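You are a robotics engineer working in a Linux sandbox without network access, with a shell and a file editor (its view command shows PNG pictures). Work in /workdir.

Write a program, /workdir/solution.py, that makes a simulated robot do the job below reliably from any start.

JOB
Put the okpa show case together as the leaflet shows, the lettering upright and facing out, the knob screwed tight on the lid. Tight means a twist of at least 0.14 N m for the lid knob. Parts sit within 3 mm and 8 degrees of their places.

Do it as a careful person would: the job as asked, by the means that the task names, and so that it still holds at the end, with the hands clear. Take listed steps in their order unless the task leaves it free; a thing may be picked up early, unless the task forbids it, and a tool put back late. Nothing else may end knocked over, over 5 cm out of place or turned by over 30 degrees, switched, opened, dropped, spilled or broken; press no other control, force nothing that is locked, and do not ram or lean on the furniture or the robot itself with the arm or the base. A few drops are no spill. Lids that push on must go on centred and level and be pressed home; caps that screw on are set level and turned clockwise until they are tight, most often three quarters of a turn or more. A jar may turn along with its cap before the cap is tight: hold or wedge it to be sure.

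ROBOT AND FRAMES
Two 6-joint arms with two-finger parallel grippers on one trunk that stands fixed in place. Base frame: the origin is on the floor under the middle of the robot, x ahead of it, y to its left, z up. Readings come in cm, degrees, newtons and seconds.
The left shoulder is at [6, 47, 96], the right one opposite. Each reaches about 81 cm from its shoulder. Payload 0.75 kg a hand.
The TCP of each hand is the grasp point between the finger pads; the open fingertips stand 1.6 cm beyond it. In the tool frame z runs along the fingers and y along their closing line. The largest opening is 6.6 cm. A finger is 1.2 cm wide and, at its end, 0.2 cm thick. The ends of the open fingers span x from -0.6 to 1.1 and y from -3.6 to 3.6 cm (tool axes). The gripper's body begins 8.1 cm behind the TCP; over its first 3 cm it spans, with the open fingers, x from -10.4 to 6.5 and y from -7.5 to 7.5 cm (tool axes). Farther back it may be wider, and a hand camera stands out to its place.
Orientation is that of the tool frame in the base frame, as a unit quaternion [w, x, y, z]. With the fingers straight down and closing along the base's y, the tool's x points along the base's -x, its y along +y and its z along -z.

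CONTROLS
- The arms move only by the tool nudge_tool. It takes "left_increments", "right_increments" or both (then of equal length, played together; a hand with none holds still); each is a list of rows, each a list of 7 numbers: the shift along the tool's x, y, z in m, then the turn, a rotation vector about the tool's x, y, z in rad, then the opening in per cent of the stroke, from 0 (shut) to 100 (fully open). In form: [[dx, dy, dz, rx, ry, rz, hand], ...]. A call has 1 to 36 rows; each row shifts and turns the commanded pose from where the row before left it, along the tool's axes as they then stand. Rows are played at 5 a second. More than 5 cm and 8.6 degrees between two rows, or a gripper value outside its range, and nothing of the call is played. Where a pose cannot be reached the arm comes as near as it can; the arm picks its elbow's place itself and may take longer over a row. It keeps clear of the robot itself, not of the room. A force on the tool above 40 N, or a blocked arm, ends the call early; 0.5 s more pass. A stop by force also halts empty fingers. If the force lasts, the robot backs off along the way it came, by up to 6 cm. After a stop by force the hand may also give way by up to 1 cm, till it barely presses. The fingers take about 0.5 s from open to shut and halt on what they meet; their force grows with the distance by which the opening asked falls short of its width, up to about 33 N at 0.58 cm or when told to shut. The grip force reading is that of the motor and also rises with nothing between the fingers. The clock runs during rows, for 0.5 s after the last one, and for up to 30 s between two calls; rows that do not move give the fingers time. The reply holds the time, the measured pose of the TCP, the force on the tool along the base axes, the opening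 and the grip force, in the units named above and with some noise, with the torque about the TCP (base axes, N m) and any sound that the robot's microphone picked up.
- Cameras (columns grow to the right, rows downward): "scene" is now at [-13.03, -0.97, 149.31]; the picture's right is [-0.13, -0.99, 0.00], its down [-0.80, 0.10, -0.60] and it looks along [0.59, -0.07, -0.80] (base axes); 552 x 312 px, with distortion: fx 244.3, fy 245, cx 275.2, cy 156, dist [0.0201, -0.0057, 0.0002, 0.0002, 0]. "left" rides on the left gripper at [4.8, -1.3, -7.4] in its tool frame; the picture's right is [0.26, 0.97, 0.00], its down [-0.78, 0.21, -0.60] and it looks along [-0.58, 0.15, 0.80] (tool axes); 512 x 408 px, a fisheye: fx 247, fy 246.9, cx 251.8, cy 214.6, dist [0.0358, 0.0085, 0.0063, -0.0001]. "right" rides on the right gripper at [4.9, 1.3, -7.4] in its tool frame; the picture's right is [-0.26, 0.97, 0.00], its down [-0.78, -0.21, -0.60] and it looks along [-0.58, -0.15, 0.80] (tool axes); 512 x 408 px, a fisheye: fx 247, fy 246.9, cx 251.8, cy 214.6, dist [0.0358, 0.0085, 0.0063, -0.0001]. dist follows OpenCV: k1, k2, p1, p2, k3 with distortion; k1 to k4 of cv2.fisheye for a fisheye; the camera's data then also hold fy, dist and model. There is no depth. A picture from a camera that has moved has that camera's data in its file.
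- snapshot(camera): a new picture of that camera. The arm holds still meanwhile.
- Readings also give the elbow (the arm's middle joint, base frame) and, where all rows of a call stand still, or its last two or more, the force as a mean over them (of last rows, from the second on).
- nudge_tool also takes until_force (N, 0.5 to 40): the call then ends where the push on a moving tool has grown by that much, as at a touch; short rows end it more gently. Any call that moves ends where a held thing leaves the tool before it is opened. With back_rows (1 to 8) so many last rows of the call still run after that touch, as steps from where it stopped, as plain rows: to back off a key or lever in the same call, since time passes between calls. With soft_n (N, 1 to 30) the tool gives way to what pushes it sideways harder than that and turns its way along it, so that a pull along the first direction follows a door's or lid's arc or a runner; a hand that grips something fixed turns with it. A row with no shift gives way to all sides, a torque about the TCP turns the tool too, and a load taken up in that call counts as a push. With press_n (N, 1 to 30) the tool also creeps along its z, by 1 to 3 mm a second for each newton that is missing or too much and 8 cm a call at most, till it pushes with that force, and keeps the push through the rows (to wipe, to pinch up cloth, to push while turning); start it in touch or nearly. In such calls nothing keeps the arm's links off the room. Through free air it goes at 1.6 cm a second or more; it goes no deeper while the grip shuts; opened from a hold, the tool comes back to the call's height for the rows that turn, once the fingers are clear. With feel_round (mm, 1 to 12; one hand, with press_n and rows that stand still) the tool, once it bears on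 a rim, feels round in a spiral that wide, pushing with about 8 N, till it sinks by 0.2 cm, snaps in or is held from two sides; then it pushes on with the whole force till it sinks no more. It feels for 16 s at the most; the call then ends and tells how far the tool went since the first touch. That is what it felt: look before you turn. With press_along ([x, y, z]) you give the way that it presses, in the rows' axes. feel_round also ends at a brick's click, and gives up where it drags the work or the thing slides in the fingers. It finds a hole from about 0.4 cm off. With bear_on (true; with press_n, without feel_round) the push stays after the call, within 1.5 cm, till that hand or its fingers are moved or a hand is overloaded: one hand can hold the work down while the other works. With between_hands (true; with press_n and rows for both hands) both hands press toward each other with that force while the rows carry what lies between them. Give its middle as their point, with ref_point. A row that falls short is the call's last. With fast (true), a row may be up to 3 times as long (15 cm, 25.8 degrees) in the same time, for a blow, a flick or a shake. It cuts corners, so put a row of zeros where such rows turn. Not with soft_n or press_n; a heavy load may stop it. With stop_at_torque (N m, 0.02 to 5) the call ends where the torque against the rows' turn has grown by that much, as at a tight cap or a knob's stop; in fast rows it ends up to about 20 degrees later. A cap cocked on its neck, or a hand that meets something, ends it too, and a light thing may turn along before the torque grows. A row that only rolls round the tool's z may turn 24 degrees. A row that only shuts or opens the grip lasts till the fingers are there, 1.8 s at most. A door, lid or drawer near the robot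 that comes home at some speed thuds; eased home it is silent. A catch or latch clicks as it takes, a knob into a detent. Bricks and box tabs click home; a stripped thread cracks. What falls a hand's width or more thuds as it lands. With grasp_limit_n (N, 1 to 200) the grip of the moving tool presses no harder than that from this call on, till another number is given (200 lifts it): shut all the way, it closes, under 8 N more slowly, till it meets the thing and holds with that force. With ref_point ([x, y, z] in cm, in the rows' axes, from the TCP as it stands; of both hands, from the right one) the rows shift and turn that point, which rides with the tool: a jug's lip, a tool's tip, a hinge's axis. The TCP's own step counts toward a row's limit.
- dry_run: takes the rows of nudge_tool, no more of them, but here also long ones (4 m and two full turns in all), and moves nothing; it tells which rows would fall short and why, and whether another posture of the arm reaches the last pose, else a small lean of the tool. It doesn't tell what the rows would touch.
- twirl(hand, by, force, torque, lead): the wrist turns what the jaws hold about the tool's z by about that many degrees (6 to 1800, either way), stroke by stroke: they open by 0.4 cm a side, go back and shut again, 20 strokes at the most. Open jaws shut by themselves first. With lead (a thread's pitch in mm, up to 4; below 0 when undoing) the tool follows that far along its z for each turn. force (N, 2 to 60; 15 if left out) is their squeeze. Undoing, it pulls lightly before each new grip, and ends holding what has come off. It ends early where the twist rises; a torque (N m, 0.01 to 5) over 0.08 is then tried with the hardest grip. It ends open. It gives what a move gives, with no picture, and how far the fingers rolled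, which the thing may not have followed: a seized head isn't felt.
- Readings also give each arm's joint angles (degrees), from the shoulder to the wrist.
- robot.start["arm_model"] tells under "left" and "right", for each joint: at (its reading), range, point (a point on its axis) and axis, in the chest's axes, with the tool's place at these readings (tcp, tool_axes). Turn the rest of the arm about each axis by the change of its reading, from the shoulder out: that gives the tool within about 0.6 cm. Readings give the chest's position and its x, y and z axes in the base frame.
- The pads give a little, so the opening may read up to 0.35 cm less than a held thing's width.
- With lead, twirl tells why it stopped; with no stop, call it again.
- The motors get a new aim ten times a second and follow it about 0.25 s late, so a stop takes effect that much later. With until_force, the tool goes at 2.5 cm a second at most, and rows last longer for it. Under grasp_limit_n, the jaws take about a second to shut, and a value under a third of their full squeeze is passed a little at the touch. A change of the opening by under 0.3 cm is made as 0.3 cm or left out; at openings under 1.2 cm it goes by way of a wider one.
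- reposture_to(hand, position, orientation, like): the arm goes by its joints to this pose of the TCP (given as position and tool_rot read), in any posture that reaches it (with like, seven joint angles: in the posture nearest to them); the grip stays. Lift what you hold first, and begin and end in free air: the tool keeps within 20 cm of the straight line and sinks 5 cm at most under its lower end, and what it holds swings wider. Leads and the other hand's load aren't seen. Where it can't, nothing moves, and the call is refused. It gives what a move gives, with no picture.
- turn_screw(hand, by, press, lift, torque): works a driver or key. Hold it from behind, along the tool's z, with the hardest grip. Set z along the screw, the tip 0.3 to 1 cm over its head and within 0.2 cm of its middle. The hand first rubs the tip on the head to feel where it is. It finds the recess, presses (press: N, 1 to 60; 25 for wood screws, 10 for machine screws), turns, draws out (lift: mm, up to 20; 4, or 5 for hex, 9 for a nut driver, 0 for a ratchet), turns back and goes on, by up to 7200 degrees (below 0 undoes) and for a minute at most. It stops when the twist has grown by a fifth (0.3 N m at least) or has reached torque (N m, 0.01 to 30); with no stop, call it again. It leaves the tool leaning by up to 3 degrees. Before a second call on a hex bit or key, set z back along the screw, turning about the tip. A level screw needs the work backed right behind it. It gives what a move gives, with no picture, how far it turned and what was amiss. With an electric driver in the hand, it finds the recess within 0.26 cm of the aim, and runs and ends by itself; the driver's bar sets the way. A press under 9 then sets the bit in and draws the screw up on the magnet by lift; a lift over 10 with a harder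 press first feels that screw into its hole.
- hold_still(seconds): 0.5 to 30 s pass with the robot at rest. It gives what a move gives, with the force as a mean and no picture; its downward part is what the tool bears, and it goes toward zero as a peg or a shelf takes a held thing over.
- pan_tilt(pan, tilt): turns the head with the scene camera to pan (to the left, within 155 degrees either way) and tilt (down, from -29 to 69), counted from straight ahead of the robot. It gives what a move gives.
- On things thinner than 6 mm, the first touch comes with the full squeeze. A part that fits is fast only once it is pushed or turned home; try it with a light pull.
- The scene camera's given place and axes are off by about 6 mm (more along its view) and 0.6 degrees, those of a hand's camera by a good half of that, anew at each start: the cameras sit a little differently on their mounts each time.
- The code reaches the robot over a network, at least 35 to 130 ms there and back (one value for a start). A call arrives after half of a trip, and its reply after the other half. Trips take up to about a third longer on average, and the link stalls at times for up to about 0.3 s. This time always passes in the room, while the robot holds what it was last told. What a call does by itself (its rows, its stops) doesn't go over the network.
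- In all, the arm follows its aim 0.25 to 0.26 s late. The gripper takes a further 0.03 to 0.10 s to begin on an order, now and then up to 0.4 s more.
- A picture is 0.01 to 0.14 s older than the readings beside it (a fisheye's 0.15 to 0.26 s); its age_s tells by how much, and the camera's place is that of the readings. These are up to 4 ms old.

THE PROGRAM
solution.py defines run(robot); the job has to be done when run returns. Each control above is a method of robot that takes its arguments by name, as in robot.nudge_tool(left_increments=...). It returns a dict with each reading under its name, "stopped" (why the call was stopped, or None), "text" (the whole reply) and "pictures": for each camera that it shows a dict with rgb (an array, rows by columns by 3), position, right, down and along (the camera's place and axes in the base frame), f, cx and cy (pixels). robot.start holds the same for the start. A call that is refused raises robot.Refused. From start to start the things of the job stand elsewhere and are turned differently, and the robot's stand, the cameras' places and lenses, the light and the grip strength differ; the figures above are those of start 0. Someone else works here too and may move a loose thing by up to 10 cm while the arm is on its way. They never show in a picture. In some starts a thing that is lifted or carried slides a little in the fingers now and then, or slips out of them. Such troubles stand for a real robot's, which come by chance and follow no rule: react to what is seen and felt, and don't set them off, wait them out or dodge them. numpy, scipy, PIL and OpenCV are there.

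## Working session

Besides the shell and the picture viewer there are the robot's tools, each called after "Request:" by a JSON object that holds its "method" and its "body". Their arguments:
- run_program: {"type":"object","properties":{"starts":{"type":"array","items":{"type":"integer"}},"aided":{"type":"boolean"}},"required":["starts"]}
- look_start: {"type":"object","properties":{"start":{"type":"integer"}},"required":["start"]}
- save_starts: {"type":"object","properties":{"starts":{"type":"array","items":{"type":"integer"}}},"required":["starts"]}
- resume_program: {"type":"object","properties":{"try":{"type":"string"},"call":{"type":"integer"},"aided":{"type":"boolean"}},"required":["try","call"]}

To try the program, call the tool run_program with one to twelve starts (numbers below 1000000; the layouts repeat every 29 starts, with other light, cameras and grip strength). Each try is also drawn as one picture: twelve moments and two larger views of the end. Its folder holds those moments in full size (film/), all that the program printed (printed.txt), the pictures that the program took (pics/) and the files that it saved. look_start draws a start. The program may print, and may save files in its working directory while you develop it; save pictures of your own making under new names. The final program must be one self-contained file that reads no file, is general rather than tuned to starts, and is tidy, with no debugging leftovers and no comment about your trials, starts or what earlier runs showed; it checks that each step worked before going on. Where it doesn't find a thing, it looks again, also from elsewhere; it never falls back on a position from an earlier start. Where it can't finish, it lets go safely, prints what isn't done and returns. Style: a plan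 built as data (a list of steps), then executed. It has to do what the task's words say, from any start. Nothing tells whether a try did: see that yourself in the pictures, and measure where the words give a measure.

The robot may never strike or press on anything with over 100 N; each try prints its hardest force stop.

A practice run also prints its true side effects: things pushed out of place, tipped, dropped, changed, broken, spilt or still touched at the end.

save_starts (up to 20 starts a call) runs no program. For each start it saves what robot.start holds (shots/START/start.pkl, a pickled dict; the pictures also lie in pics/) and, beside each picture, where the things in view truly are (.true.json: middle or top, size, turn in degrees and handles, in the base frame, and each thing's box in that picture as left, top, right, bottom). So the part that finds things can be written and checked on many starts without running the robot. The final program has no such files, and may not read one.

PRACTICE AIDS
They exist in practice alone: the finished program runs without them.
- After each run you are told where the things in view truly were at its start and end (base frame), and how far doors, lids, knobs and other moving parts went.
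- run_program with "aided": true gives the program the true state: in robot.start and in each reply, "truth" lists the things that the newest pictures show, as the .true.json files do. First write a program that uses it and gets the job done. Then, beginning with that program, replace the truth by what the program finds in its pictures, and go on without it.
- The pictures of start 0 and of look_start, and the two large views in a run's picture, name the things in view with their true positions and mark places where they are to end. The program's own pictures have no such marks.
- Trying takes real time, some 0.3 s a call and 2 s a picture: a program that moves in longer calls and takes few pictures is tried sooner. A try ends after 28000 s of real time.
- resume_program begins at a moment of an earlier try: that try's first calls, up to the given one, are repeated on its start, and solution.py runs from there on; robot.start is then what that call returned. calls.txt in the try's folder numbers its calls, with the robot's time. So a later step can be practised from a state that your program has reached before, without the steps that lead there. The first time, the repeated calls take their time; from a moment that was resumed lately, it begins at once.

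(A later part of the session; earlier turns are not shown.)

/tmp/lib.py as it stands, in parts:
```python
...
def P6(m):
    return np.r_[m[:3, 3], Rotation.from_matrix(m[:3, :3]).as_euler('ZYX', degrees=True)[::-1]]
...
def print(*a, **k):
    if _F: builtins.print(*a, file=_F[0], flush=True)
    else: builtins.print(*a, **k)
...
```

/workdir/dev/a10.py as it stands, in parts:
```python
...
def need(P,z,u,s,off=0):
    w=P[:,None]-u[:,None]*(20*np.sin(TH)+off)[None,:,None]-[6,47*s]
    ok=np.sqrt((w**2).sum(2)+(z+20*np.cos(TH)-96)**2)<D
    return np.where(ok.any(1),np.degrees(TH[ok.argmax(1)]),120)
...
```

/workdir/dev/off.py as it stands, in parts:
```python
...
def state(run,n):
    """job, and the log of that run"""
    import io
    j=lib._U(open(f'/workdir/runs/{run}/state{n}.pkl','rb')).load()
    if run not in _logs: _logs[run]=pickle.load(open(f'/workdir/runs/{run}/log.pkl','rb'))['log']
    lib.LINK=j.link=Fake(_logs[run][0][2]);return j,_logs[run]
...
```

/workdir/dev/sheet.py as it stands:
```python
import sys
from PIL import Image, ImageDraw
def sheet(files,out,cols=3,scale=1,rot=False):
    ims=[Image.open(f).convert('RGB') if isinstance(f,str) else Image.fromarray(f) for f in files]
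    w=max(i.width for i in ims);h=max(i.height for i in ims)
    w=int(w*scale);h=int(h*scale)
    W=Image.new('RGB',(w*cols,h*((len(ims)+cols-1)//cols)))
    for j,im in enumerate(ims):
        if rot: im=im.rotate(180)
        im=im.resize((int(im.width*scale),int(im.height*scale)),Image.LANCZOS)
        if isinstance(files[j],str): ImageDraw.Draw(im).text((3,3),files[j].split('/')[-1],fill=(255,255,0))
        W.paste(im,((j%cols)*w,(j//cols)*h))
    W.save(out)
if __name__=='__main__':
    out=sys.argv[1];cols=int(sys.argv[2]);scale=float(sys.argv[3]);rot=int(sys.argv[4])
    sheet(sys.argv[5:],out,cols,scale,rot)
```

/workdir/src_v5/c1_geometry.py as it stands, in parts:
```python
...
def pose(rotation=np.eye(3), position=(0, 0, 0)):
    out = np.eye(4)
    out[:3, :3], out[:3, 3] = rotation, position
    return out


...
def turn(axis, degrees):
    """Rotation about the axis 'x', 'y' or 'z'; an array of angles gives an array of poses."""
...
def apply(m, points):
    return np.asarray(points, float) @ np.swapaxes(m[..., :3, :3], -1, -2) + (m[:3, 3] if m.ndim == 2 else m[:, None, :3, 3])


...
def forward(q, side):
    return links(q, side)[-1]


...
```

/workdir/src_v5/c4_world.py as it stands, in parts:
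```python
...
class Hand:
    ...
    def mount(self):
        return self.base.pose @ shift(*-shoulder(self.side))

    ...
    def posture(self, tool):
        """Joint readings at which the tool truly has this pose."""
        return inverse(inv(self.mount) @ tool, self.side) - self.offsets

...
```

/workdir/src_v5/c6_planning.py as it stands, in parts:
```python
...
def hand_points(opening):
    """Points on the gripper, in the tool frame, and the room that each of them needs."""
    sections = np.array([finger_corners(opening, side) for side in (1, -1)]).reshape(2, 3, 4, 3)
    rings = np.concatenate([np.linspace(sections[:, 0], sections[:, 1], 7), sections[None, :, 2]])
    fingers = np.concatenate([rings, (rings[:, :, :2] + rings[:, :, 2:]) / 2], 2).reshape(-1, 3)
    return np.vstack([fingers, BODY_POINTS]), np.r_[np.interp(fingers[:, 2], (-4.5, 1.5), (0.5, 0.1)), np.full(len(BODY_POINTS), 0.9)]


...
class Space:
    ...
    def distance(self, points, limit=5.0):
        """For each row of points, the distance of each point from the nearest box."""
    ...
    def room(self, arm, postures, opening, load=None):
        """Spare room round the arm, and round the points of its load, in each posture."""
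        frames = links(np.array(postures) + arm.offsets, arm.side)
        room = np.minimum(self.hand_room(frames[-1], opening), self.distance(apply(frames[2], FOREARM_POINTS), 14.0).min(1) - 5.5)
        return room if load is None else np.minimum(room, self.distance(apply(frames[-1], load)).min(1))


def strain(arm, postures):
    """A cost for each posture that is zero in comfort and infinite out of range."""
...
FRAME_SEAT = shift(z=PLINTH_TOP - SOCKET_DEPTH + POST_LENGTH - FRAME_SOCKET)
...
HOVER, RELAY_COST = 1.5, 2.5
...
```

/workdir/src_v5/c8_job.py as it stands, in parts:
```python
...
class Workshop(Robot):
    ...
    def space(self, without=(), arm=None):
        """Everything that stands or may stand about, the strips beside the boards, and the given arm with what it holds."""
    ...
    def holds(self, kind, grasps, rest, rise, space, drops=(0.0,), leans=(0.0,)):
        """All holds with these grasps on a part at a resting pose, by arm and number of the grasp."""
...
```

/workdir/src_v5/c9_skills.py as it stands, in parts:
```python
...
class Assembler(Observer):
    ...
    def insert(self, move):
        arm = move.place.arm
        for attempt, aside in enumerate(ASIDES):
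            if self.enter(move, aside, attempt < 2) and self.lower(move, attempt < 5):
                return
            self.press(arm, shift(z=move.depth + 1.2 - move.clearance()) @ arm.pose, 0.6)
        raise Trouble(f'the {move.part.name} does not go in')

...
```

```bash
cd /workdir && cat > dev/n1.py <<'E'
import sys;sys.path.insert(0,'/workdir/dev')
from off import *
for spec in sys.argv[1:]:
    run,n=spec.split(':');j,log=state(run,int(n))
    f=j.frame;k=f.kind;sp=j.space([f])
    print(spec,'frame',P6(f.pose),'plinth',P6(j.plinth.pose),'knob',P6(j.knob.pose),f.rise)
    picks=j.holds(k,k.grasps,f.pose,f.rise+1,sp)
    print(' picks',len(picks),[(a.name[0],i,round(h.cost,1)) for (a,i),h in picks.items()])
    for ang in(0,180):
        pl=j.holds(k,k.grasps,j.plinth.pose@FRAME_SEAT@turn('z',ang),k.seat_depth+HOVER,sp,k.drops)
        print(' places',ang,len(pl),[(a.name[0],i,round(h.cost,1)) for (a,i),h in pl.items()])
    print([(i,np.round(g[:2,3],1).tolist(),round(float(np.degrees(np.arccos(-g[2,2]))))) for i,(g,c) in enumerate(k.grasps) if any(i==q for a,q in picks)])
E
export OMP_NUM_THREADS=1; ls runs/025_start35/state* runs/025_start40/state* | tr '\n' ' '; python3 dev/n1.py 025_start35:361 025_start40:357
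```

```text
runs/025_start35/state113.pkl runs/025_start35/state12.pkl runs/025_start35/state145.pkl runs/025_start35/state188.pkl runs/025_start35/state243.pkl runs/025_start35/state28.pkl runs/025_start35/state281.pkl runs/025_start35/state320.pkl runs/025_start35/state358.pkl runs/025_start35/state361.pkl runs/025_start35/state363.pkl runs/025_start35/state365.pkl runs/025_start35/state367.pkl runs/025_start35/state369.pkl runs/025_start35/state371.pkl runs/025_start35/state373.pkl runs/025_start35/state375.pkl runs/025_start35/state377.pkl runs/025_start35/state78.pkl runs/025_start40/state12.pkl runs/025_start40/state130.pkl runs/025_start40/state164.pkl runs/025_start40/state218.pkl runs/025_start40/state257.pkl runs/025_start40/state29.pkl runs/025_start40/state309.pkl runs/025_start40/state354.pkl runs/025_start40/state357.pkl runs/025_start40/state359.pkl runs/025_start40/state361.pkl runs/025_start40/state363.pkl runs/025_start40/state365.pkl runs/025_start40/state367.pkl runs/025_start40/state369.pkl runs/025_start40/state371.pkl runs/025_start40/state373.pkl runs/025_start40/state61.pkl runs/025_start40/state97.pkl 025_start35:361 frame [ 43.65  28.53  74.87  -0.06   0.   -88.44] plinth [38.25 -6.87 73.99  0.06  0.01 89.02] knob [44.8  28.23 74.9   0.03  0.1   0.  ] 0.5
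 picks 0 []
 places 0 276 [('l', 10, np.float64(0.3)), ('l', 11, np.float64(0.4)), ('l', 12, np.float64(0.0)), ('l', 13, np.float64(0.0)), ('l', 14, np.float64(0.0)), ('l', 15, np.float64(0.0)), ('l', 16, np.float64(0.0)), ('l', 17, np.float64(0.0)), ('l', 18, np.float64(0.5)), ('l', 26, np.float64(1.6)), ('l', 27, np.float64(0.0)), ('l', 28, np.float64(0.0)), ('l', 29, np.float64(0.0)), ('l', 30, np.float64(0.0)), ('l', 31, np.float64(0.0)), ('l', 32, np.float64(0.0)), ('l', 33, np.float64(0.2)), ('l', 34, np.float64(0.0)), ('l', 47, np.float64(0.1)), ('l', 48, np.float64(0.0)), ('l', 49, np.float64(0.0)), ('l', 50, np.float64(0.0)), ('l', 51, np.float64(0.0)), ('l', 52, np.float64(0.1)), ('l', 53, np.float64(1.7)), ('l', 54, np.float64(4.1)), ('l', 60, np.float64(0.2)), ('l', 61, np.float64(0.0)), ('l', 62, np.float64(0.0)), ('l', 63, np.float64(0.0)), ('l', 64, np.float64(0.0)), ('l', 65, np.float64(0.0)), ('l', 66, np.float64(0.0)), ('l', 67, np.float64(0.0)), ('l', 68, np.float64(0.0)), ('l', 82, np.float64(5.0)), ('l', 83, np.float64(0.0)), ('l', 84, np.float64(0.0)), ('l', 85, np.float64(0.0)), ('l', 102, np.float64(1.1)), ('l', 103, np.float64(0.3)), ('l', 117, np.float64(2.2)), ('l', 118, np.float64(0.9)), ('l', 119, np.float64(0.2)), ('l', 120, np.float64(0.0)), ('l', 149, np.float64(6.1)), ('l', 150, np.float64(2.9)), ('l', 151, np.float64(0.0)), ('l', 152, np.float64(0.0)), ('l', 153, np.float64(0.0)), ('l', 154, np.float64(0.0)), ('l', 172, np.float64(0.1)), ('l', 173, np.float64(0.2)), ('l', 174, np.float64(0.3)), ('l', 181, np.float64(0.1)), ('l', 182, np.float64(0.0)), ('l', 183, np.float64(0.0)), ('l', 184, np.float64(0.0)), ('l', 185, np.float64(0.0)), ('l', 186, np.float64(0.0)), ('l', 187, np.float64(0.0)), ('l', 188, np.float64(0.0)), ('l', 189, np.float64(0.0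)), ('l', 190, np.float64(0.0)), ('l', 191, np.float64(0.0)), ('l', 192, np.float64(0.0)), ('l', 193, np.float64(0.2)), ('l', 194, np.float64(0.4)), ('l', 199, np.float64(0.0)), ('l', 200, np.float64(0.0)), ('l', 201, np.float64(0.0)), ('l', 202, np.float64(0.0)), ('l', 203, np.float64(0.0)), ('l', 204, np.float64(0.0)), ('l', 205, np.float64(0.0)), ('l', 206, np.float64(0.0)), ('l', 207, np.float64(0.0)), ('l', 208, np.float64(0.1)), ('l', 217, np.float64(0.1)), ('l', 218, np.float64(0.0)), ('l', 219, np.float64(0.0)), ('l', 220, np.float64(0.0)), ('l', 221, np.float64(0.0)), ('l', 222, np.float64(0.0)), ('l', 223, np.float64(0.0)), ('l', 224, np.float64(0.2)), ('l', 225, np.float64(0.0)), ('r', 0, np.float64(0.0)), ('r', 1, np.float64(0.0)), ('r', 2, np.float64(0.0)), ('r', 3, np.float64(0.0)), ('r', 4, np.float64(0.0)), ('r', 5, np.float64(0.0)), ('r', 6, np.float64(0.0)), ('r', 7, np.float64(0.0)), ('r', 8, np.float64(0.0)), ('r', 9, np.float64(0.0)), ('r', 10, np.float64(0.0)), ('r', 11, np.float64(0.0)), ('r', 12, np.float64(0.0)), ('r', 13, np.float64(0.0)), ('r', 14, np.float64(1.4)), ('r', 15, np.float64(1.1)), ('r', 18, np.float64(0.0)), ('r', 19, np.float64(0.0)), ('r', 20, np.float64(0.0)), ('r', 21, np.float64(0.0)), ('r', 22, np.float64(0.0)), ('r', 23, np.float64(0.0)), ('r', 24, np.float64(0.0)), ('r', 25, np.float64(0.0)), ('r', 26, np.float64(0.0)), ('r', 27, np.float64(0.2)), ('r', 28, np.float64(0.5)), ('r', 29, np.float64(0.2)), ('r', 30, np.float64(0.4)), ('r', 35, np.float64(0.0)), ('r', 36, np.float64(0.0)), ('r', 37, np.float64(0.0)), ('r', 38, np.float64(0.0)), ('r', 39, np.float64(0.0)), ('r', 40, np.float64(0.0)), ('r', 41, np.float64(0.0)), ('r', 42, np.float64(0.1)), ('r', 43, np.float64(0.0)), ('r', 44, np.float64(0.0)), ('r', 45, np.float64(0.0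)), ('r', 46, np.float64(0.0)), ('r', 47, np.float64(0.2)), ('r', 48, np.float64(0.3)), ('r', 49, np.float64(0.4)), ('r', 50, np.float64(0.5)), ('r', 52, np.float64(0.0)), ('r', 53, np.float64(0.0)), ('r', 54, np.float64(0.0)), ('r', 55, np.float64(0.0)), ('r', 56, np.float64(0.0)), ('r', 57, np.float64(0.0)), ('r', 58, np.float64(0.0)), ('r', 59, np.float64(0.0)), ('r', 60, np.float64(0.0)), ('r', 61, np.float64(0.1)), ('r', 62, np.float64(0.2)), ('r', 69, np.float64(0.0)), ('r', 70, np.float64(0.0)), ('r', 71, np.float64(0.0)), ('r', 72, np.float64(0.0)), ('r', 73, np.float64(0.0)), ('r', 74, np.float64(0.0)), ('r', 75, np.float64(0.0)), ('r', 76, np.float64(0.0)), ('r', 77, np.float64(0.0)), ('r', 78, np.float64(0.0)), ('r', 79, np.float64(0.0)), ('r', 80, np.float64(0.0)), ('r', 81, np.float64(0.0)), ('r', 82, np.float64(0.0)), ('r', 83, np.float64(0.1)), ('r', 84, np.float64(0.1)), ('r', 85, np.float64(0.7)), ('r', 86, np.float64(3.1)), ('r', 87, np.float64(0.1)), ('r', 88, np.float64(0.0)), ('r', 89, np.float64(0.0)), ('r', 90, np.float64(0.0)), ('r', 91, np.float64(0.0)), ('r', 92, np.float64(0.0)), ('r', 93, np.float64(0.1)), ('r', 94, np.float64(0.0)), ('r', 95, np.float64(1.4)), ('r', 105, np.float64(1.0)), ('r', 106, np.float64(0.3)), ('r', 107, np.float64(0.0)), ('r', 108, np.float64(0.0)), ('r', 109, np.float64(0.0)), ('r', 110, np.float64(0.0)), ('r', 111, np.float64(0.0)), ('r', 121, np.float64(0.0)), ('r', 122, np.float64(0.0)), ('r', 123, np.float64(0.0)), ('r', 124, np.float64(0.0)), ('r', 125, np.float64(0.0)), ('r', 126, np.float64(0.0)), ('r', 127, np.float64(0.0)), ('r', 128, np.float64(0.2)), ('r', 129, np.float64(0.0)), ('r', 130, np.float64(0.0)), ('r', 131, np.float64(3.2)), ('r', 132, np.float64(6.2)), ('r', 141, np.float64(0.2)), ('r', 142, np.float64(0.1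)), ('r', 143, np.float64(0.0)), ('r', 144, np.float64(0.0)), ('r', 145, np.float64(0.0)), ('r', 155, np.float64(0.0)), ('r', 156, np.float64(0.0)), ('r', 157, np.float64(0.0)), ('r', 158, np.float64(0.0)), ('r', 159, np.float64(0.0)), ('r', 160, np.float64(0.0)), ('r', 161, np.float64(0.0)), ('r', 162, np.float64(0.0)), ('r', 163, np.float64(0.0)), ('r', 164, np.float64(0.0)), ('r', 165, np.float64(0.0)), ('r', 166, np.float64(0.1)), ('r', 167, np.float64(4.2)), ('r', 184, np.float64(6.2)), ('r', 185, np.float64(3.7)), ('r', 186, np.float64(0.2)), ('r', 187, np.float64(0.1)), ('r', 188, np.float64(0.0)), ('r', 189, np.float64(0.0)), ('r', 202, np.float64(0.6)), ('r', 203, np.float64(0.3)), ('r', 204, np.float64(0.0)), ('r', 205, np.float64(0.0)), ('r', 206, np.float64(0.0)), ('r', 207, np.float64(0.0)), ('r', 222, np.float64(2.6)), ('r', 223, np.float64(1.4)), ('r', 224, np.float64(0.2)), ('r', 225, np.float64(0.0)), ('r', 226, np.float64(0.0)), ('r', 227, np.float64(0.0)), ('r', 228, np.float64(0.0)), ('r', 229, np.float64(0.0)), ('r', 230, np.float64(0.0)), ('r', 231, np.float64(0.0)), ('r', 232, np.float64(0.0)), ('r', 233, np.float64(0.5)), ('r', 234, np.float64(0.5)), ('r', 235, np.float64(0.0)), ('r', 236, np.float64(0.0)), ('r', 237, np.float64(0.0)), ('r', 238, np.float64(0.0)), ('r', 239, np.float64(0.0)), ('r', 240, np.float64(0.0)), ('r', 241, np.float64(0.0)), ('r', 242, np.float64(0.0)), ('r', 243, np.float64(0.0)), ('r', 244, np.float64(0.0)), ('r', 245, np.float64(0.0)), ('r', 246, np.float64(0.0)), ('r', 247, np.float64(0.0)), ('r', 248, np.float64(0.0)), ('r', 249, np.float64(0.3)), ('r', 250, np.float64(0.3)), ('r', 251, np.float64(0.6)), ('r', 252, np.float64(0.4)), ('r', 253, np.float64(0.0)), ('r', 254, np.float64(0.0)), ('r', 255, np.float64(0.0)),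 ('r', 256, np.float64(0.0)), ('r', 257, np.float64(0.0)), ('r', 258, np.float64(0.0)), ('r', 259, np.float64(0.0)), ('r', 260, np.float64(0.0)), ('r', 261, np.float64(0.0)), ('r', 262, np.float64(0.0)), ('r', 263, np.float64(0.0)), ('r', 264, np.float64(0.0)), ('r', 265, np.float64(0.1)), ('r', 266, np.float64(0.2)), ('r', 267, np.float64(0.3)), ('r', 268, np.float64(0.3)), ('r', 269, np.float64(1.4)), ('r', 271, np.float64(0.0)), ('r', 272, np.float64(0.0)), ('r', 273, np.float64(0.0)), ('r', 274, np.float64(0.0)), ('r', 275, np.float64(0.0)), ('r', 276, np.float64(0.0)), ('r', 277, np.float64(0.0)), ('r', 278, np.float64(0.1)), ('r', 279, np.float64(0.0))]
 places 180 276 [('l', 7, np.float64(1.1)), ('l', 8, np.float64(0.3)), ('l', 40, np.float64(2.2)), ('l', 41, np.float64(0.9)), ('l', 42, np.float64(0.2)), ('l', 43, np.float64(0.0)), ('l', 72, np.float64(6.1)), ('l', 73, np.float64(2.9)), ('l', 74, np.float64(0.0)), ('l', 75, np.float64(0.0)), ('l', 76, np.float64(0.0)), ('l', 77, np.float64(0.0)), ('l', 87, np.float64(0.3)), ('l', 88, np.float64(0.4)), ('l', 89, np.float64(0.0)), ('l', 90, np.float64(0.0)), ('l', 91, np.float64(0.0)), ('l', 92, np.float64(0.0)), ('l', 93, np.float64(0.0)), ('l', 94, np.float64(0.0)), ('l', 107, np.float64(0.1)), ('l', 108, np.float64(0.0)), ('l', 109, np.float64(0.0)), ('l', 110, np.float64(0.0)), ('l', 111, np.float64(0.0)), ('l', 121, np.float64(1.6)), ('l', 122, np.float64(0.0)), ('l', 123, np.float64(0.0)), ('l', 124, np.float64(0.0)), ('l', 125, np.float64(0.0)), ('l', 126, np.float64(0.0)), ('l', 127, np.float64(0.0)), ('l', 128, np.float64(0.2)), ('l', 129, np.float64(0.0)), ('l', 130, np.float64(0.5)), ('l', 142, np.float64(5.0)), ('l', 143, np.float64(0.0)), ('l', 144, np.float64(0.0)), ('l', 145, np.float64(0.0)), ('l', 155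, np.float64(0.2)), ('l', 156, np.float64(0.0)), ('l', 157, np.float64(0.0)), ('l', 158, np.float64(0.0)), ('l', 159, np.float64(0.0)), ('l', 160, np.float64(0.0)), ('l', 161, np.float64(0.0)), ('l', 162, np.float64(0.0)), ('l', 163, np.float64(0.0)), ('l', 164, np.float64(0.1)), ('l', 165, np.float64(1.7)), ('l', 166, np.float64(4.1)), ('l', 226, np.float64(0.1)), ('l', 227, np.float64(0.0)), ('l', 228, np.float64(0.0)), ('l', 229, np.float64(0.0)), ('l', 230, np.float64(0.0)), ('l', 231, np.float64(0.0)), ('l', 232, np.float64(0.0)), ('l', 233, np.float64(0.0)), ('l', 234, np.float64(0.0)), ('l', 235, np.float64(0.1)), ('l', 236, np.float64(0.2)), ('l', 237, np.float64(0.3)), ('l', 244, np.float64(0.1)), ('l', 245, np.float64(0.0)), ('l', 246, np.float64(0.0)), ('l', 247, np.float64(0.0)), ('l', 248, np.float64(0.0)), ('l', 249, np.float64(0.0)), ('l', 250, np.float64(0.0)), ('l', 251, np.float64(0.2)), ('l', 252, np.float64(0.0)), ('l', 253, np.float64(0.1)), ('l', 262, np.float64(0.0)), ('l', 263, np.float64(0.0)), ('l', 264, np.float64(0.0)), ('l', 265, np.float64(0.0)), ('l', 266, np.float64(0.0)), ('l', 267, np.float64(0.0)), ('l', 268, np.float64(0.0)), ('l', 269, np.float64(0.0)), ('l', 270, np.float64(0.0)), ('l', 271, np.float64(0.0)), ('l', 272, np.float64(0.0)), ('l', 273, np.float64(0.0)), ('l', 274, np.float64(0.2)), ('l', 275, np.float64(0.4)), ('r', 0, np.float64(1.4)), ('r', 9, np.float64(3.1)), ('r', 10, np.float64(0.1)), ('r', 11, np.float64(0.0)), ('r', 12, np.float64(0.0)), ('r', 13, np.float64(0.0)), ('r', 14, np.float64(0.0)), ('r', 15, np.float64(0.0)), ('r', 16, np.float64(0.1)), ('r', 17, np.float64(0.0)), ('r', 18, np.float64(0.0)), ('r', 19, np.float64(3.2)), ('r', 20, np.float64(6.2)), ('r', 26, np.float64(0.0)), ('r', 27, np.float64(0.0)),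 ('r', 28, np.float64(0.0)), ('r', 29, np.float64(0.0)), ('r', 30, np.float64(0.0)), ('r', 31, np.float64(0.0)), ('r', 32, np.float64(0.0)), ('r', 33, np.float64(0.2)), ('r', 34, np.float64(0.0)), ('r', 45, np.float64(1.0)), ('r', 46, np.float64(0.3)), ('r', 47, np.float64(0.0)), ('r', 48, np.float64(0.0)), ('r', 49, np.float64(0.0)), ('r', 50, np.float64(0.0)), ('r', 51, np.float64(0.0)), ('r', 52, np.float64(0.0)), ('r', 53, np.float64(0.0)), ('r', 54, np.float64(0.1)), ('r', 55, np.float64(4.2)), ('r', 60, np.float64(0.0)), ('r', 61, np.float64(0.0)), ('r', 62, np.float64(0.0)), ('r', 63, np.float64(0.0)), ('r', 64, np.float64(0.0)), ('r', 65, np.float64(0.0)), ('r', 66, np.float64(0.0)), ('r', 67, np.float64(0.0)), ('r', 68, np.float64(0.0)), ('r', 81, np.float64(0.2)), ('r', 82, np.float64(0.1)), ('r', 83, np.float64(0.0)), ('r', 84, np.float64(0.0)), ('r', 85, np.float64(0.0)), ('r', 86, np.float64(0.0)), ('r', 87, np.float64(0.0)), ('r', 88, np.float64(0.0)), ('r', 89, np.float64(0.0)), ('r', 90, np.float64(0.0)), ('r', 91, np.float64(1.4)), ('r', 92, np.float64(1.1)), ('r', 95, np.float64(0.0)), ('r', 96, np.float64(0.0)), ('r', 97, np.float64(0.0)), ('r', 98, np.float64(0.0)), ('r', 99, np.float64(0.0)), ('r', 100, np.float64(0.0)), ('r', 101, np.float64(0.0)), ('r', 102, np.float64(0.0)), ('r', 103, np.float64(0.0)), ('r', 104, np.float64(0.0)), ('r', 105, np.float64(0.0)), ('r', 106, np.float64(0.0)), ('r', 107, np.float64(0.2)), ('r', 108, np.float64(0.3)), ('r', 109, np.float64(0.4)), ('r', 110, np.float64(0.5)), ('r', 112, np.float64(0.0)), ('r', 113, np.float64(0.0)), ('r', 114, np.float64(0.0)), ('r', 115, np.float64(0.0)), ('r', 116, np.float64(0.0)), ('r', 117, np.float64(0.0)), ('r', 118, np.float64(0.0)), ('r', 119, np.float64(0.1)), ('r', 120, np.float64(0.0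)), ('r', 121, np.float64(0.0)), ('r', 122, np.float64(0.2)), ('r', 123, np.float64(0.5)), ('r', 124, np.float64(0.2)), ('r', 125, np.float64(0.4)), ('r', 130, np.float64(0.0)), ('r', 131, np.float64(0.0)), ('r', 132, np.float64(0.0)), ('r', 133, np.float64(0.0)), ('r', 134, np.float64(0.0)), ('r', 135, np.float64(0.0)), ('r', 136, np.float64(0.0)), ('r', 137, np.float64(0.0)), ('r', 138, np.float64(0.0)), ('r', 139, np.float64(0.0)), ('r', 140, np.float64(0.0)), ('r', 141, np.float64(0.0)), ('r', 142, np.float64(0.0)), ('r', 143, np.float64(0.1)), ('r', 144, np.float64(0.1)), ('r', 145, np.float64(0.7)), ('r', 146, np.float64(0.0)), ('r', 147, np.float64(0.0)), ('r', 148, np.float64(0.0)), ('r', 149, np.float64(0.0)), ('r', 150, np.float64(0.0)), ('r', 151, np.float64(0.0)), ('r', 152, np.float64(0.0)), ('r', 153, np.float64(0.0)), ('r', 154, np.float64(0.0)), ('r', 155, np.float64(0.0)), ('r', 156, np.float64(0.1)), ('r', 157, np.float64(0.2)), ('r', 164, np.float64(0.0)), ('r', 165, np.float64(0.0)), ('r', 166, np.float64(0.0)), ('r', 167, np.float64(0.0)), ('r', 168, np.float64(0.0)), ('r', 169, np.float64(0.0)), ('r', 170, np.float64(0.0)), ('r', 171, np.float64(0.0)), ('r', 172, np.float64(0.0)), ('r', 173, np.float64(0.0)), ('r', 174, np.float64(0.0)), ('r', 175, np.float64(0.0)), ('r', 176, np.float64(0.0)), ('r', 177, np.float64(0.0)), ('r', 178, np.float64(0.0)), ('r', 179, np.float64(0.0)), ('r', 180, np.float64(0.0)), ('r', 181, np.float64(0.0)), ('r', 182, np.float64(0.0)), ('r', 183, np.float64(0.0)), ('r', 184, np.float64(0.0)), ('r', 185, np.float64(0.0)), ('r', 186, np.float64(0.0)), ('r', 187, np.float64(0.0)), ('r', 188, np.float64(0.5)), ('r', 189, np.float64(0.5)), ('r', 190, np.float64(0.0)), ('r', 191, np.float64(0.0)), ('r', 192, np.float64(0.0)),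 ('r', 193, np.float64(0.0)), ('r', 194, np.float64(0.0)), ('r', 195, np.float64(0.0)), ('r', 196, np.float64(0.0)), ('r', 197, np.float64(0.1)), ('r', 198, np.float64(0.0)), ('r', 199, np.float64(0.0)), ('r', 200, np.float64(0.0)), ('r', 201, np.float64(0.0)), ('r', 202, np.float64(0.1)), ('r', 203, np.float64(0.2)), ('r', 204, np.float64(0.3)), ('r', 205, np.float64(0.3)), ('r', 206, np.float64(1.4)), ('r', 208, np.float64(0.0)), ('r', 209, np.float64(0.0)), ('r', 210, np.float64(0.0)), ('r', 211, np.float64(0.0)), ('r', 212, np.float64(0.0)), ('r', 213, np.float64(0.0)), ('r', 214, np.float64(0.0)), ('r', 215, np.float64(0.0)), ('r', 216, np.float64(0.0)), ('r', 217, np.float64(0.0)), ('r', 218, np.float64(0.0)), ('r', 219, np.float64(0.0)), ('r', 220, np.float64(0.0)), ('r', 221, np.float64(0.0)), ('r', 222, np.float64(0.3)), ('r', 223, np.float64(0.3)), ('r', 224, np.float64(0.6)), ('r', 225, np.float64(0.4)), ('r', 229, np.float64(6.2)), ('r', 230, np.float64(3.7)), ('r', 231, np.float64(0.2)), ('r', 232, np.float64(0.1)), ('r', 233, np.float64(0.0)), ('r', 234, np.float64(0.0)), ('r', 249, np.float64(2.6)), ('r', 250, np.float64(1.4)), ('r', 251, np.float64(0.2)), ('r', 252, np.float64(0.0)), ('r', 265, np.float64(0.6)), ('r', 266, np.float64(0.3)), ('r', 267, np.float64(0.0)), ('r', 268, np.float64(0.0)), ('r', 269, np.float64(0.0)), ('r', 270, np.float64(0.0))]
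< truncated lines 5-8 >
...4(0.0)), ('l', 132, np.float64(0.0)), ('l', 133, np.float64(0.4)), ('l', 134, np.float64(0.5)), ('l', 135, np.float64(0.5)), ('l', 136, np.float64(0.6)), ('l', 138, np.float64(0.2)), ('l', 139, np.float64(0.0)), ('l', 140, np.float64(0.0)), ('l', 141, np.float64(0.0)), ('l', 142, np.float64(0.0)), ('l', 143, np.float64(0.0)), ('l', 144, np.float64(0.0)), ('l', 145, np.float64(0.0)), ('l', 146, np.float64(0.1)), ('l', 147, np.float64(1.5)), ('l', 148, np.float64(3.6)), ('l', 155, np.float64(0.0)), ('l', 156, np.float64(0.0)), ('l', 157, np.float64(0.0)), ('l', 158, np.float64(0.0)), ('l', 159, np.float64(0.0)), ('l', 160, np.float64(0.0)), ('l', 161, np.float64(0.0)), ('l', 162, np.float64(0.0)), ('l', 163, np.float64(0.0)), ('l', 164, np.float64(0.0)), ('l', 165, np.float64(0.0)), ('l', 166, np.float64(0.0)), ('l', 167, np.float64(0.0)), ('l', 168, np.float64(0.0)), ('l', 169, np.float64(0.1)), ('l', 170, np.float64(0.1)), ('l', 171, np.float64(0.9)), ('l', 177, np.float64(2.7)), ('l', 178, np.float64(1.5)), ('l', 179, np.float64(0.1)), ('l', 180, np.float64(0.0)), ('l', 197, np.float64(1.2)), ('l', 198, np.float64(0.5)), ('l', 212, np.float64(4.0)), ('l', 213, np.float64(0.3)), ('l', 214, np.float64(0.2)), ('l', 215, np.float64(0.0)), ('l', 216, np.float64(0.0)), ('l', 226, np.float64(0.0)), ('l', 227, np.float64(0.0)), ('l', 228, np.float64(0.0)), ('l', 229, np.float64(0.0)), ('l', 230, np.float64(0.0)), ('l', 231, np.float64(0.0)), ('l', 232, np.float64(0.0)), ('l', 233, np.float64(0.0)), ('l', 234, np.float64(0.0)), ('l', 235, np.float64(0.0)), ('l', 236, np.float64(0.0)), ('l', 237, np.float64(0.0)), ('l', 238, np.float64(0.0)), ('l', 239, np.float64(0.0)), ('l', 240, np.float64(0.0)), ('l', 241, np.float64(0.0)), ('l', 242, np.float64(0.7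)), ('l', 243, np.float64(0.7)), ('l', 244, np.float64(0.0)), ('l', 245, np.float64(0.0)), ('l', 246, np.float64(0.0)), ('l', 247, np.float64(0.0)), ('l', 248, np.float64(0.0)), ('l', 249, np.float64(0.0)), ('l', 250, np.float64(0.0)), ('l', 251, np.float64(0.1)), ('l', 252, np.float64(0.0)), ('l', 253, np.float64(0.0)), ('l', 254, np.float64(0.0)), ('l', 255, np.float64(0.0)), ('l', 256, np.float64(0.3)), ('l', 257, np.float64(0.4)), ('l', 258, np.float64(0.4)), ('l', 259, np.float64(0.4)), ('l', 262, np.float64(0.0)), ('l', 263, np.float64(0.0)), ('l', 264, np.float64(0.0)), ('l', 265, np.float64(0.0)), ('l', 266, np.float64(0.0)), ('l', 267, np.float64(0.0)), ('l', 268, np.float64(0.0)), ('l', 269, np.float64(0.0)), ('l', 270, np.float64(0.0)), ('l', 271, np.float64(0.0)), ('l', 272, np.float64(0.0)), ('l', 273, np.float64(0.0)), ('l', 274, np.float64(0.0)), ('l', 275, np.float64(0.0)), ('l', 276, np.float64(0.4)), ('l', 277, np.float64(0.4)), ('l', 278, np.float64(0.6)), ('l', 279, np.float64(0.5)), ('r', 16, np.float64(0.7)), ('r', 17, np.float64(0.2)), ('r', 31, np.float64(1.8)), ('r', 32, np.float64(0.7)), ('r', 33, np.float64(0.0)), ('r', 34, np.float64(0.0)), ('r', 63, np.float64(5.2)), ('r', 64, np.float64(2.4)), ('r', 65, np.float64(0.0)), ('r', 66, np.float64(0.0)), ('r', 67, np.float64(0.0)), ('r', 68, np.float64(0.0)), ('r', 96, np.float64(0.4)), ('r', 97, np.float64(0.1)), ('r', 98, np.float64(0.0)), ('r', 99, np.float64(0.0)), ('r', 100, np.float64(0.0)), ('r', 101, np.float64(0.0)), ('r', 102, np.float64(0.0)), ('r', 103, np.float64(0.0)), ('r', 104, np.float64(0.1)), ('r', 112, np.float64(0.4)), ('r', 113, np.float64(0.0)), ('r', 114, np.float64(0.0)), ('r', 115, np.float64(0.0)), ('r', 116, np.float64(0.0)), ('r', 117, np.float64(0.0)), ('r', 118, np.float64(0.0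)), ('r', 119, np.float64(0.0)), ('r', 120, np.float64(0.0)), ('r', 133, np.float64(0.0)), ('r', 134, np.float64(0.0)), ('r', 135, np.float64(0.0)), ('r', 136, np.float64(0.0)), ('r', 137, np.float64(0.0)), ('r', 138, np.float64(0.0)), ('r', 139, np.float64(0.5)), ('r', 140, np.float64(1.5)), ('r', 146, np.float64(0.1)), ('r', 147, np.float64(0.0)), ('r', 148, np.float64(0.0)), ('r', 149, np.float64(0.0)), ('r', 150, np.float64(0.0)), ('r', 151, np.float64(0.0)), ('r', 152, np.float64(0.0)), ('r', 153, np.float64(0.0)), ('r', 154, np.float64(0.0)), ('r', 167, np.float64(5.2)), ('r', 168, np.float64(2.0)), ('r', 169, np.float64(0.0)), ('r', 170, np.float64(0.0)), ('r', 171, np.float64(0.0)), ('r', 172, np.float64(0.1)), ('r', 173, np.float64(0.0)), ('r', 174, np.float64(0.0)), ('r', 175, np.float64(0.0)), ('r', 176, np.float64(0.0)), ('r', 177, np.float64(0.0)), ('r', 178, np.float64(0.0)), ('r', 179, np.float64(0.0)), ('r', 180, np.float64(0.0)), ('r', 181, np.float64(0.0)), ('r', 182, np.float64(0.1)), ('r', 183, np.float64(0.2)), ('r', 190, np.float64(0.1)), ('r', 191, np.float64(0.0)), ('r', 192, np.float64(0.0)), ('r', 193, np.float64(0.0)), ('r', 194, np.float64(0.0)), ('r', 195, np.float64(0.0)), ('r', 196, np.float64(0.0)), ('r', 197, np.float64(0.0)), ('r', 198, np.float64(0.0)), ('r', 199, np.float64(0.0)), ('r', 208, np.float64(0.0)), ('r', 209, np.float64(0.0)), ('r', 210, np.float64(0.0)), ('r', 211, np.float64(0.0)), ('r', 212, np.float64(0.0)), ('r', 213, np.float64(0.0)), ('r', 214, np.float64(0.0)), ('r', 215, np.float64(0.0)), ('r', 216, np.float64(0.0)), ('r', 217, np.float64(0.0)), ('r', 218, np.float64(0.4)), ('r', 219, np.float64(0.0)), ('r', 220, np.float64(0.1)), ('r', 221, np.float64(0.2))]
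 places 180 264 [('l', 0, np.float64(0.0)), ('l', 1, np.float64(0.0)), ('l', 2, np.float64(0.0)), ('l', 3, np.float64(0.0)), ('l', 4, np.float64(0.0)), ('l', 5, np.float64(2.6)), ('l', 9, np.float64(0.0)), ('l', 10, np.float64(0.0)), ('l', 11, np.float64(0.0)), ('l', 12, np.float64(0.0)), ('l', 13, np.float64(0.0)), ('l', 14, np.float64(0.0)), ('l', 15, np.float64(0.0)), ('l', 16, np.float64(0.0)), ('l', 17, np.float64(0.0)), ('l', 18, np.float64(0.0)), ('l', 19, np.float64(0.0)), ('l', 20, np.float64(0.0)), ('l', 21, np.float64(0.4)), ('l', 22, np.float64(0.5)), ('l', 23, np.float64(0.5)), ('l', 24, np.float64(0.6)), ('l', 26, np.float64(0.0)), ('l', 27, np.float64(0.0)), ('l', 28, np.float64(0.0)), ('l', 29, np.float64(0.0)), ('l', 30, np.float64(0.0)), ('l', 31, np.float64(0.0)), ('l', 32, np.float64(0.0)), ('l', 33, np.float64(0.1)), ('l', 34, np.float64(0.0)), ('l', 35, np.float64(0.0)), ('l', 36, np.float64(0.0)), ('l', 37, np.float64(0.0)), ('l', 38, np.float64(2.4)), ('l', 39, np.float64(5.0)), ('l', 44, np.float64(0.0)), ('l', 45, np.float64(0.0)), ('l', 46, np.float64(0.0)), ('l', 47, np.float64(0.0)), ('l', 48, np.float64(0.0)), ('l', 49, np.float64(0.0)), ('l', 50, np.float64(0.0)), ('l', 51, np.float64(0.0)), ('l', 52, np.float64(0.0)), ('l', 53, np.float64(0.0)), ('l', 54, np.float64(0.0)), ('l', 55, np.float64(0.0)), ('l', 56, np.float64(0.0)), ('l', 57, np.float64(0.1)), ('l', 58, np.float64(0.1)), ('l', 59, np.float64(0.9)), ('l', 60, np.float64(0.0)), ('l', 61, np.float64(0.0)), ('l', 62, np.float64(0.0)), ('l', 63, np.float64(0.0)), ('l', 64, np.float64(0.0)), ('l', 65, np.float64(0.0)), ('l', 66, np.float64(0.0)), ('l', 67, np.float64(0.0)), ('l', 68, np.float64(0.0)), ('l', 69, np.float64(0.1)), ('l', 70, np.float64(1.5)), ('l', 71, np.float64(3.6)),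 ('l', 78, np.float64(0.2)), ('l', 79, np.float64(0.0)), ('l', 80, np.float64(0.0)), ('l', 81, np.float64(0.0)), ('l', 82, np.float64(0.0)), ('l', 83, np.float64(0.0)), ('l', 84, np.float64(0.0)), ('l', 85, np.float64(0.0)), ('l', 96, np.float64(0.2)), ('l', 97, np.float64(0.6)), ('l', 98, np.float64(0.0)), ('l', 99, np.float64(0.0)), ('l', 100, np.float64(0.0)), ('l', 101, np.float64(0.0)), ('l', 102, np.float64(0.1)), ('l', 103, np.float64(0.0)), ('l', 104, np.float64(0.2)), ('l', 112, np.float64(0.6)), ('l', 113, np.float64(0.0)), ('l', 114, np.float64(0.0)), ('l', 115, np.float64(0.0)), ('l', 116, np.float64(0.0)), ('l', 117, np.float64(0.0)), ('l', 118, np.float64(0.0)), ('l', 119, np.float64(0.2)), ('l', 120, np.float64(0.0)), ('l', 132, np.float64(5.3)), ('l', 133, np.float64(0.0)), ('l', 134, np.float64(0.0)), ('l', 135, np.float64(0.0)), ('l', 136, np.float64(0.0)), ('l', 137, np.float64(0.0)), ('l', 138, np.float64(0.2)), ('l', 139, np.float64(0.7)), ('l', 140, np.float64(1.6)), ('l', 146, np.float64(0.5)), ('l', 147, np.float64(0.0)), ('l', 148, np.float64(0.0)), ('l', 149, np.float64(0.0)), ('l', 150, np.float64(0.0)), ('l', 151, np.float64(0.0)), ('l', 152, np.float64(0.0)), ('l', 153, np.float64(0.0)), ('l', 154, np.float64(0.0)), ('l', 167, np.float64(3.9)), ('l', 168, np.float64(1.7)), ('l', 169, np.float64(0.0)), ('l', 170, np.float64(0.0)), ('l', 171, np.float64(0.0)), ('l', 172, np.float64(0.0)), ('l', 173, np.float64(0.0)), ('l', 174, np.float64(0.0)), ('l', 175, np.float64(0.0)), ('l', 176, np.float64(0.0)), ('l', 177, np.float64(0.0)), ('l', 178, np.float64(0.0)), ('l', 179, np.float64(0.7)), ('l', 180, np.float64(0.7)), ('l', 181, np.float64(0.0)), ('l', 182, np.float64(0.0)), ('l', 183, np.float64(0.0)), ('l', 184, np.float64(0.0)), ('l', 185, np.float64(0.0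)), ('l', 186, np.float64(0.0)), ('l', 187, np.float64(0.0)), ('l', 188, np.float64(0.0)), ('l', 189, np.float64(0.0)), ('l', 190, np.float64(0.0)), ('l', 191, np.float64(0.0)), ('l', 192, np.float64(0.0)), ('l', 193, np.float64(0.0)), ('l', 194, np.float64(0.0)), ('l', 195, np.float64(0.4)), ('l', 196, np.float64(0.4)), ('l', 197, np.float64(0.6)), ('l', 198, np.float64(0.5)), ('l', 199, np.float64(0.0)), ('l', 200, np.float64(0.0)), ('l', 201, np.float64(0.0)), ('l', 202, np.float64(0.0)), ('l', 203, np.float64(0.0)), ('l', 204, np.float64(0.0)), ('l', 205, np.float64(0.0)), ('l', 206, np.float64(0.0)), ('l', 207, np.float64(0.0)), ('l', 208, np.float64(0.0)), ('l', 209, np.float64(0.0)), ('l', 210, np.float64(0.0)), ('l', 211, np.float64(0.3)), ('l', 212, np.float64(0.4)), ('l', 213, np.float64(0.4)), ('l', 214, np.float64(0.4)), ('l', 217, np.float64(0.0)), ('l', 218, np.float64(0.0)), ('l', 219, np.float64(0.0)), ('l', 220, np.float64(0.0)), ('l', 221, np.float64(0.0)), ('l', 222, np.float64(0.0)), ('l', 223, np.float64(0.0)), ('l', 224, np.float64(0.1)), ('l', 225, np.float64(0.0)), ('l', 240, np.float64(2.7)), ('l', 241, np.float64(1.5)), ('l', 242, np.float64(0.1)), ('l', 243, np.float64(0.0)), ('l', 257, np.float64(4.0)), ('l', 258, np.float64(0.3)), ('l', 259, np.float64(0.2)), ('l', 260, np.float64(0.0)), ('l', 261, np.float64(0.0)), ('l', 278, np.float64(1.2)), ('l', 279, np.float64(0.5)), ('r', 1, np.float64(0.4)), ('r', 2, np.float64(0.1)), ('r', 3, np.float64(0.0)), ('r', 4, np.float64(0.0)), ('r', 5, np.float64(0.0)), ('r', 6, np.float64(0.0)), ('r', 7, np.float64(0.0)), ('r', 8, np.float64(0.0)), ('r', 21, np.float64(0.0)), ('r', 22, np.float64(0.0)), ('r', 23, np.float64(0.0)), ('r', 24, np.float64(0.0)), ('r', 25, np.float64(0.0)), ('r', 35, np.float64(0.4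)), ('r', 36, np.float64(0.0)), ('r', 37, np.float64(0.0)), ('r', 38, np.float64(0.0)), ('r', 39, np.float64(0.0)), ('r', 40, np.float64(0.0)), ('r', 41, np.float64(0.0)), ('r', 42, np.float64(0.0)), ('r', 43, np.float64(0.0)), ('r', 44, np.float64(0.1)), ('r', 55, np.float64(5.2)), ('r', 56, np.float64(2.0)), ('r', 57, np.float64(0.0)), ('r', 58, np.float64(0.0)), ('r', 59, np.float64(0.0)), ('r', 69, np.float64(0.1)), ('r', 70, np.float64(0.0)), ('r', 71, np.float64(0.0)), ('r', 72, np.float64(0.0)), ('r', 73, np.float64(0.0)), ('r', 74, np.float64(0.0)), ('r', 75, np.float64(0.0)), ('r', 76, np.float64(0.0)), ('r', 77, np.float64(0.0)), ('r', 78, np.float64(0.0)), ('r', 79, np.float64(0.5)), ('r', 80, np.float64(1.5)), ('r', 93, np.float64(0.7)), ('r', 94, np.float64(0.2)), ('r', 126, np.float64(1.8)), ('r', 127, np.float64(0.7)), ('r', 128, np.float64(0.0)), ('r', 129, np.float64(0.0)), ('r', 158, np.float64(5.2)), ('r', 159, np.float64(2.4)), ('r', 160, np.float64(0.0)), ('r', 161, np.float64(0.0)), ('r', 162, np.float64(0.0)), ('r', 163, np.float64(0.0)), ('r', 226, np.float64(0.0)), ('r', 227, np.float64(0.1)), ('r', 228, np.float64(0.2)), ('r', 235, np.float64(0.1)), ('r', 236, np.float64(0.0)), ('r', 237, np.float64(0.0)), ('r', 238, np.float64(0.0)), ('r', 239, np.float64(0.0)), ('r', 240, np.float64(0.0)), ('r', 241, np.float64(0.0)), ('r', 242, np.float64(0.0)), ('r', 243, np.float64(0.0)), ('r', 244, np.float64(0.0)), ('r', 245, np.float64(0.4)), ('r', 246, np.float64(0.0)), ('r', 247, np.float64(0.1)), ('r', 248, np.float64(0.2)), ('r', 253, np.float64(0.0)), ('r', 254, np.float64(0.0)), ('r', 255, np.float64(0.0)), ('r', 256, np.float64(0.0)), ('r', 257, np.float64(0.0)), ('r', 258, np.float64(0.0)), ('r', 259, np.float64(0.0)), ('r', 260, np.float64(0.0)),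 ('r', 261, np.float64(0.0)), ('r', 262, np.float64(0.0)), ('r', 271, np.float64(0.1)), ('r', 272, np.float64(0.0)), ('r', 273, np.float64(0.0)), ('r', 274, np.float64(0.0)), ('r', 275, np.float64(0.0)), ('r', 276, np.float64(0.0)), ('r', 277, np.float64(0.0)), ('r', 278, np.float64(0.0)), ('r', 279, np.float64(0.0))]
[]
```

```bash
cd /workdir && cat > dev/n1.py <<'E'
import sys;sys.path.insert(0,'/workdir/dev')
from off import *
for spec in sys.argv[1:]:
    run,n=spec.split(':');j,log=state(run,int(n))
    f=j.frame
    print(spec,'frame',P6(f.local),'board',P6(j.boards[0].local),'table',P6(j.table.pose),'lid',P6(j.lid.local),P6(j.boards[1].local),'susp',len(j.suspects))
E
python3 dev/n1.py 025_start35:12 025_start35:145 025_start35:358 025_start35:361 025_start40:12 025_start40:354 025_start40:357 025_start33:12
```

```text
025_start35:12 frame [ 43.69  28.65   0.91   0.    -0.   -88.35] board [49.14 28.76 -0.    0.    0.02  1.53] table [ 0.    0.   73.88  0.01  0.    0.  ] lid [ 39.83 -42.5    0.9    0.01   0.    78.63] [ 47.79 -35.37   0.     0.02  -0.     0.79] susp 0
025_start35:145 frame [ 43.71  28.51   0.88   0.01   0.02 -88.37] board [49.17 28.67 -0.01 -0.02 -0.    1.59] table [ 0.   -0.   74.1   0.02  0.06  0.  ] lid [ 39.66 -42.47   0.91   0.1   -0.09  78.48] [ 47.81 -35.39  -0.05  -0.    -0.02   0.52] susp 0
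025_start35:358 frame [ 43.65  28.53   0.87   0.04  -0.03 -88.44] board [49.07 28.66 -0.01 -0.06  0.05  1.52] table [ 0.   -0.   74.07  0.03  0.1   0.  ] lid [ 39.55 -42.44   0.89   0.11  -0.12  78.3 ] [ 47.7  -35.36  -0.05   0.01  -0.     0.49] susp 0
025_start35:361 frame [ 43.65  28.53   0.87   0.04  -0.03 -88.44] board [49.07 28.66 -0.01 -0.06  0.05  1.51] table [ 0.   -0.   74.07  0.03  0.1   0.  ] lid [ 39.55 -42.44   0.89   0.12  -0.12  78.3 ] [ 47.7  -35.36  -0.05   0.01  -0.     0.49] susp 0
025_start40:12 frame [ 41.95  35.01   0.91   0.01  -0.01 -85.  ] board [47.37 35.45 -0.   -0.01  0.    4.91] table [ 0.    0.   73.65  0.   -0.   -0.  ] lid [ 40.19 -26.04   0.9    0.02   0.    90.1 ] [ 47.91 -26.08  -0.01   0.    -0.02  -0.12] susp 0
025_start40:354 frame [ 41.48  34.98   0.88   0.05  -0.06 -84.71] board [46.89 35.48 -0.02 -0.07  0.02  5.31] table [ 0.   -0.   74.08  0.01  0.03  0.  ] lid [ 40.04 -26.12   0.88   0.01  -0.04  90.36] [ 47.85 -26.06  -0.05   0.02   0.     0.42] susp 0
025_start40:357 frame [ 41.48  34.98   0.88   0.05  -0.06 -84.71] board [46.89 35.48 -0.02 -0.07  0.02  5.31] table [ 0.   -0.   74.08  0.01  0.03  0.  ] lid [ 40.04 -26.12   0.88   0.01  -0.04  90.36] [ 47.85 -26.06  -0.05   0.02   0.     0.42] susp 0
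025_start33:12 frame [40.27 40.21  0.9   0.    0.01 86.01] board [45.66 39.73 -0.    0.    0.   -4.06] table [-0.   -0.   73.86 -0.    0.01 -0.  ] lid [ 40.33 -23.9    0.91   0.02   0.01  85.81] [ 47.58 -26.76  -0.02   0.    -0.02   3.73] susp 0
```

```bash
cd /workdir && cat > dev/n1.py <<'E'
import sys;sys.path.insert(0,'/workdir/dev')
from off import *
for spec in sys.argv[1:]:
    run,n=spec.split(':');j,log=state(run,int(n))
    f=j.frame;k=f.kind;sp=j.space([f])
    print(spec, 'rise',f.rise,k.leans,len(k.grasps),P6(f.pose))
    for g,c in k.grasps[:3]:
        t=f.pose@g;pts,need=hand_points(k.opening);P=apply(t,pts)
        d=sp.distance(P[None])[0]-need;i=d.argmin();print('  ',d.min(),P[i],need[i], sp.room(j.left,[j.left.posture(t)],k.opening), strain(j.left,j.left.posture(t)))
        tt=j.left.mount@forward(j.left.posture(t)+j.left.offsets,1); t2=forward(j.left.posture(t)+j.left.offsets,1);print('   ',P6(t),P6(t2),P6(j.left.mount))
E
python3 dev/n1.py 025_start35:361 025_start40:357 025_start29:12
```

```text
025_start35:361 rise 0.5 (0.0,) 280 [ 43.65  28.53  74.87  -0.06   0.   -88.44]
   0.18197477680014343 [48.83 28.24 75.17] 0.1 [-0.24] [0.]
    [  51.66   28.45   76.72 -179.94   -0.     91.56] [  51.49   28.39   76.32 -179.45   -0.15   91.56] [ 0.82 -0.12  0.03 -0.13 -0.49 -0.  ]
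   0.18237043075410211 [48.8  29.16 75.17] 0.1 [-0.24] [0.]
    [  51.65   28.7    76.84 -179.94   10.     91.57] [  51.49   28.64   76.44 -179.44    9.85   91.66] [ 0.82 -0.12  0.03 -0.13 -0.49 -0.  ]
   0.18232816069116778 [48.81 29.07 75.17] 0.1 [-0.24] [0.]
    [ 51.63  29.29  76.72 179.94 -10.   -88.43] [ 51.47  29.23  76.32 179.44  -9.85 -88.34] [ 0.82 -0.12  0.03 -0.13 -0.49 -0.  ]
025_start40:357 rise 0.5 (0.0,) 280 [ 41.48  34.98  74.94   0.01  -0.04 -84.71]
   0.20073691936958651 [46.67 35.03 75.24] 0.1 [-0.11] [0.]
    [ 49.47  35.42  76.8  179.99   0.04  95.29] [  49.35   35.38   76.5  -179.6    -0.03   95.28] [ 0.7  -0.01 -0.04 -0.04 -0.42  0.01]
   0.20100373177509992 [46.58 35.95 75.24] 0.1 [-0.11] [0.]
    [ 49.45  35.67  76.92 179.99  10.04  95.29] [  49.33   35.62   76.62 -179.59    9.97   95.36] [ 0.7  -0.01 -0.04 -0.04 -0.42  0.01]
   0.20097522662038328 [46.59 35.85 75.24] 0.1 [-0.11] [0.]
    [  49.4    36.26   76.8  -179.99  -10.04  -84.71] [ 49.27  36.21  76.5  179.59  -9.97 -84.64] [ 0.7  -0.01 -0.04 -0.04 -0.42  0.01]
025_start29:12 rise 0.5 (0.0,) 280 [42.63 32.88 74.99  0.    0.01 87.32]
   0.2144024673452918 [37.48 33.55 75.29] 0.1 [0.21] [0.]
    [ 34.65  33.56  76.85 180.    -0.01 -92.68] [ 34.65  33.57  76.84 180.    -0.03 -92.68] [-0.01  0.   -0.    0.01  0.    0.  ]
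   0.21453211121217633 [37.44 32.63 75.29] 0.1 [0.21] [0.]
    [ 34.64  33.31  76.97 180.     9.99 -92.68] [ 34.64  33.32  76.96 180.     9.97 -92.68] [-0.01  0.   -0.    0.01  0.    0.  ]
   0.2145182605875078 [37.44 32.73 75.29] 0.1 [0.21] [0.]
    [  34.61   32.72   76.84 -180.     -9.99   87.32] [  34.61   32.73   76.84 -180.     -9.97   87.32] [-0.01  0.   -0.    0.01  0.    0.  ]
```

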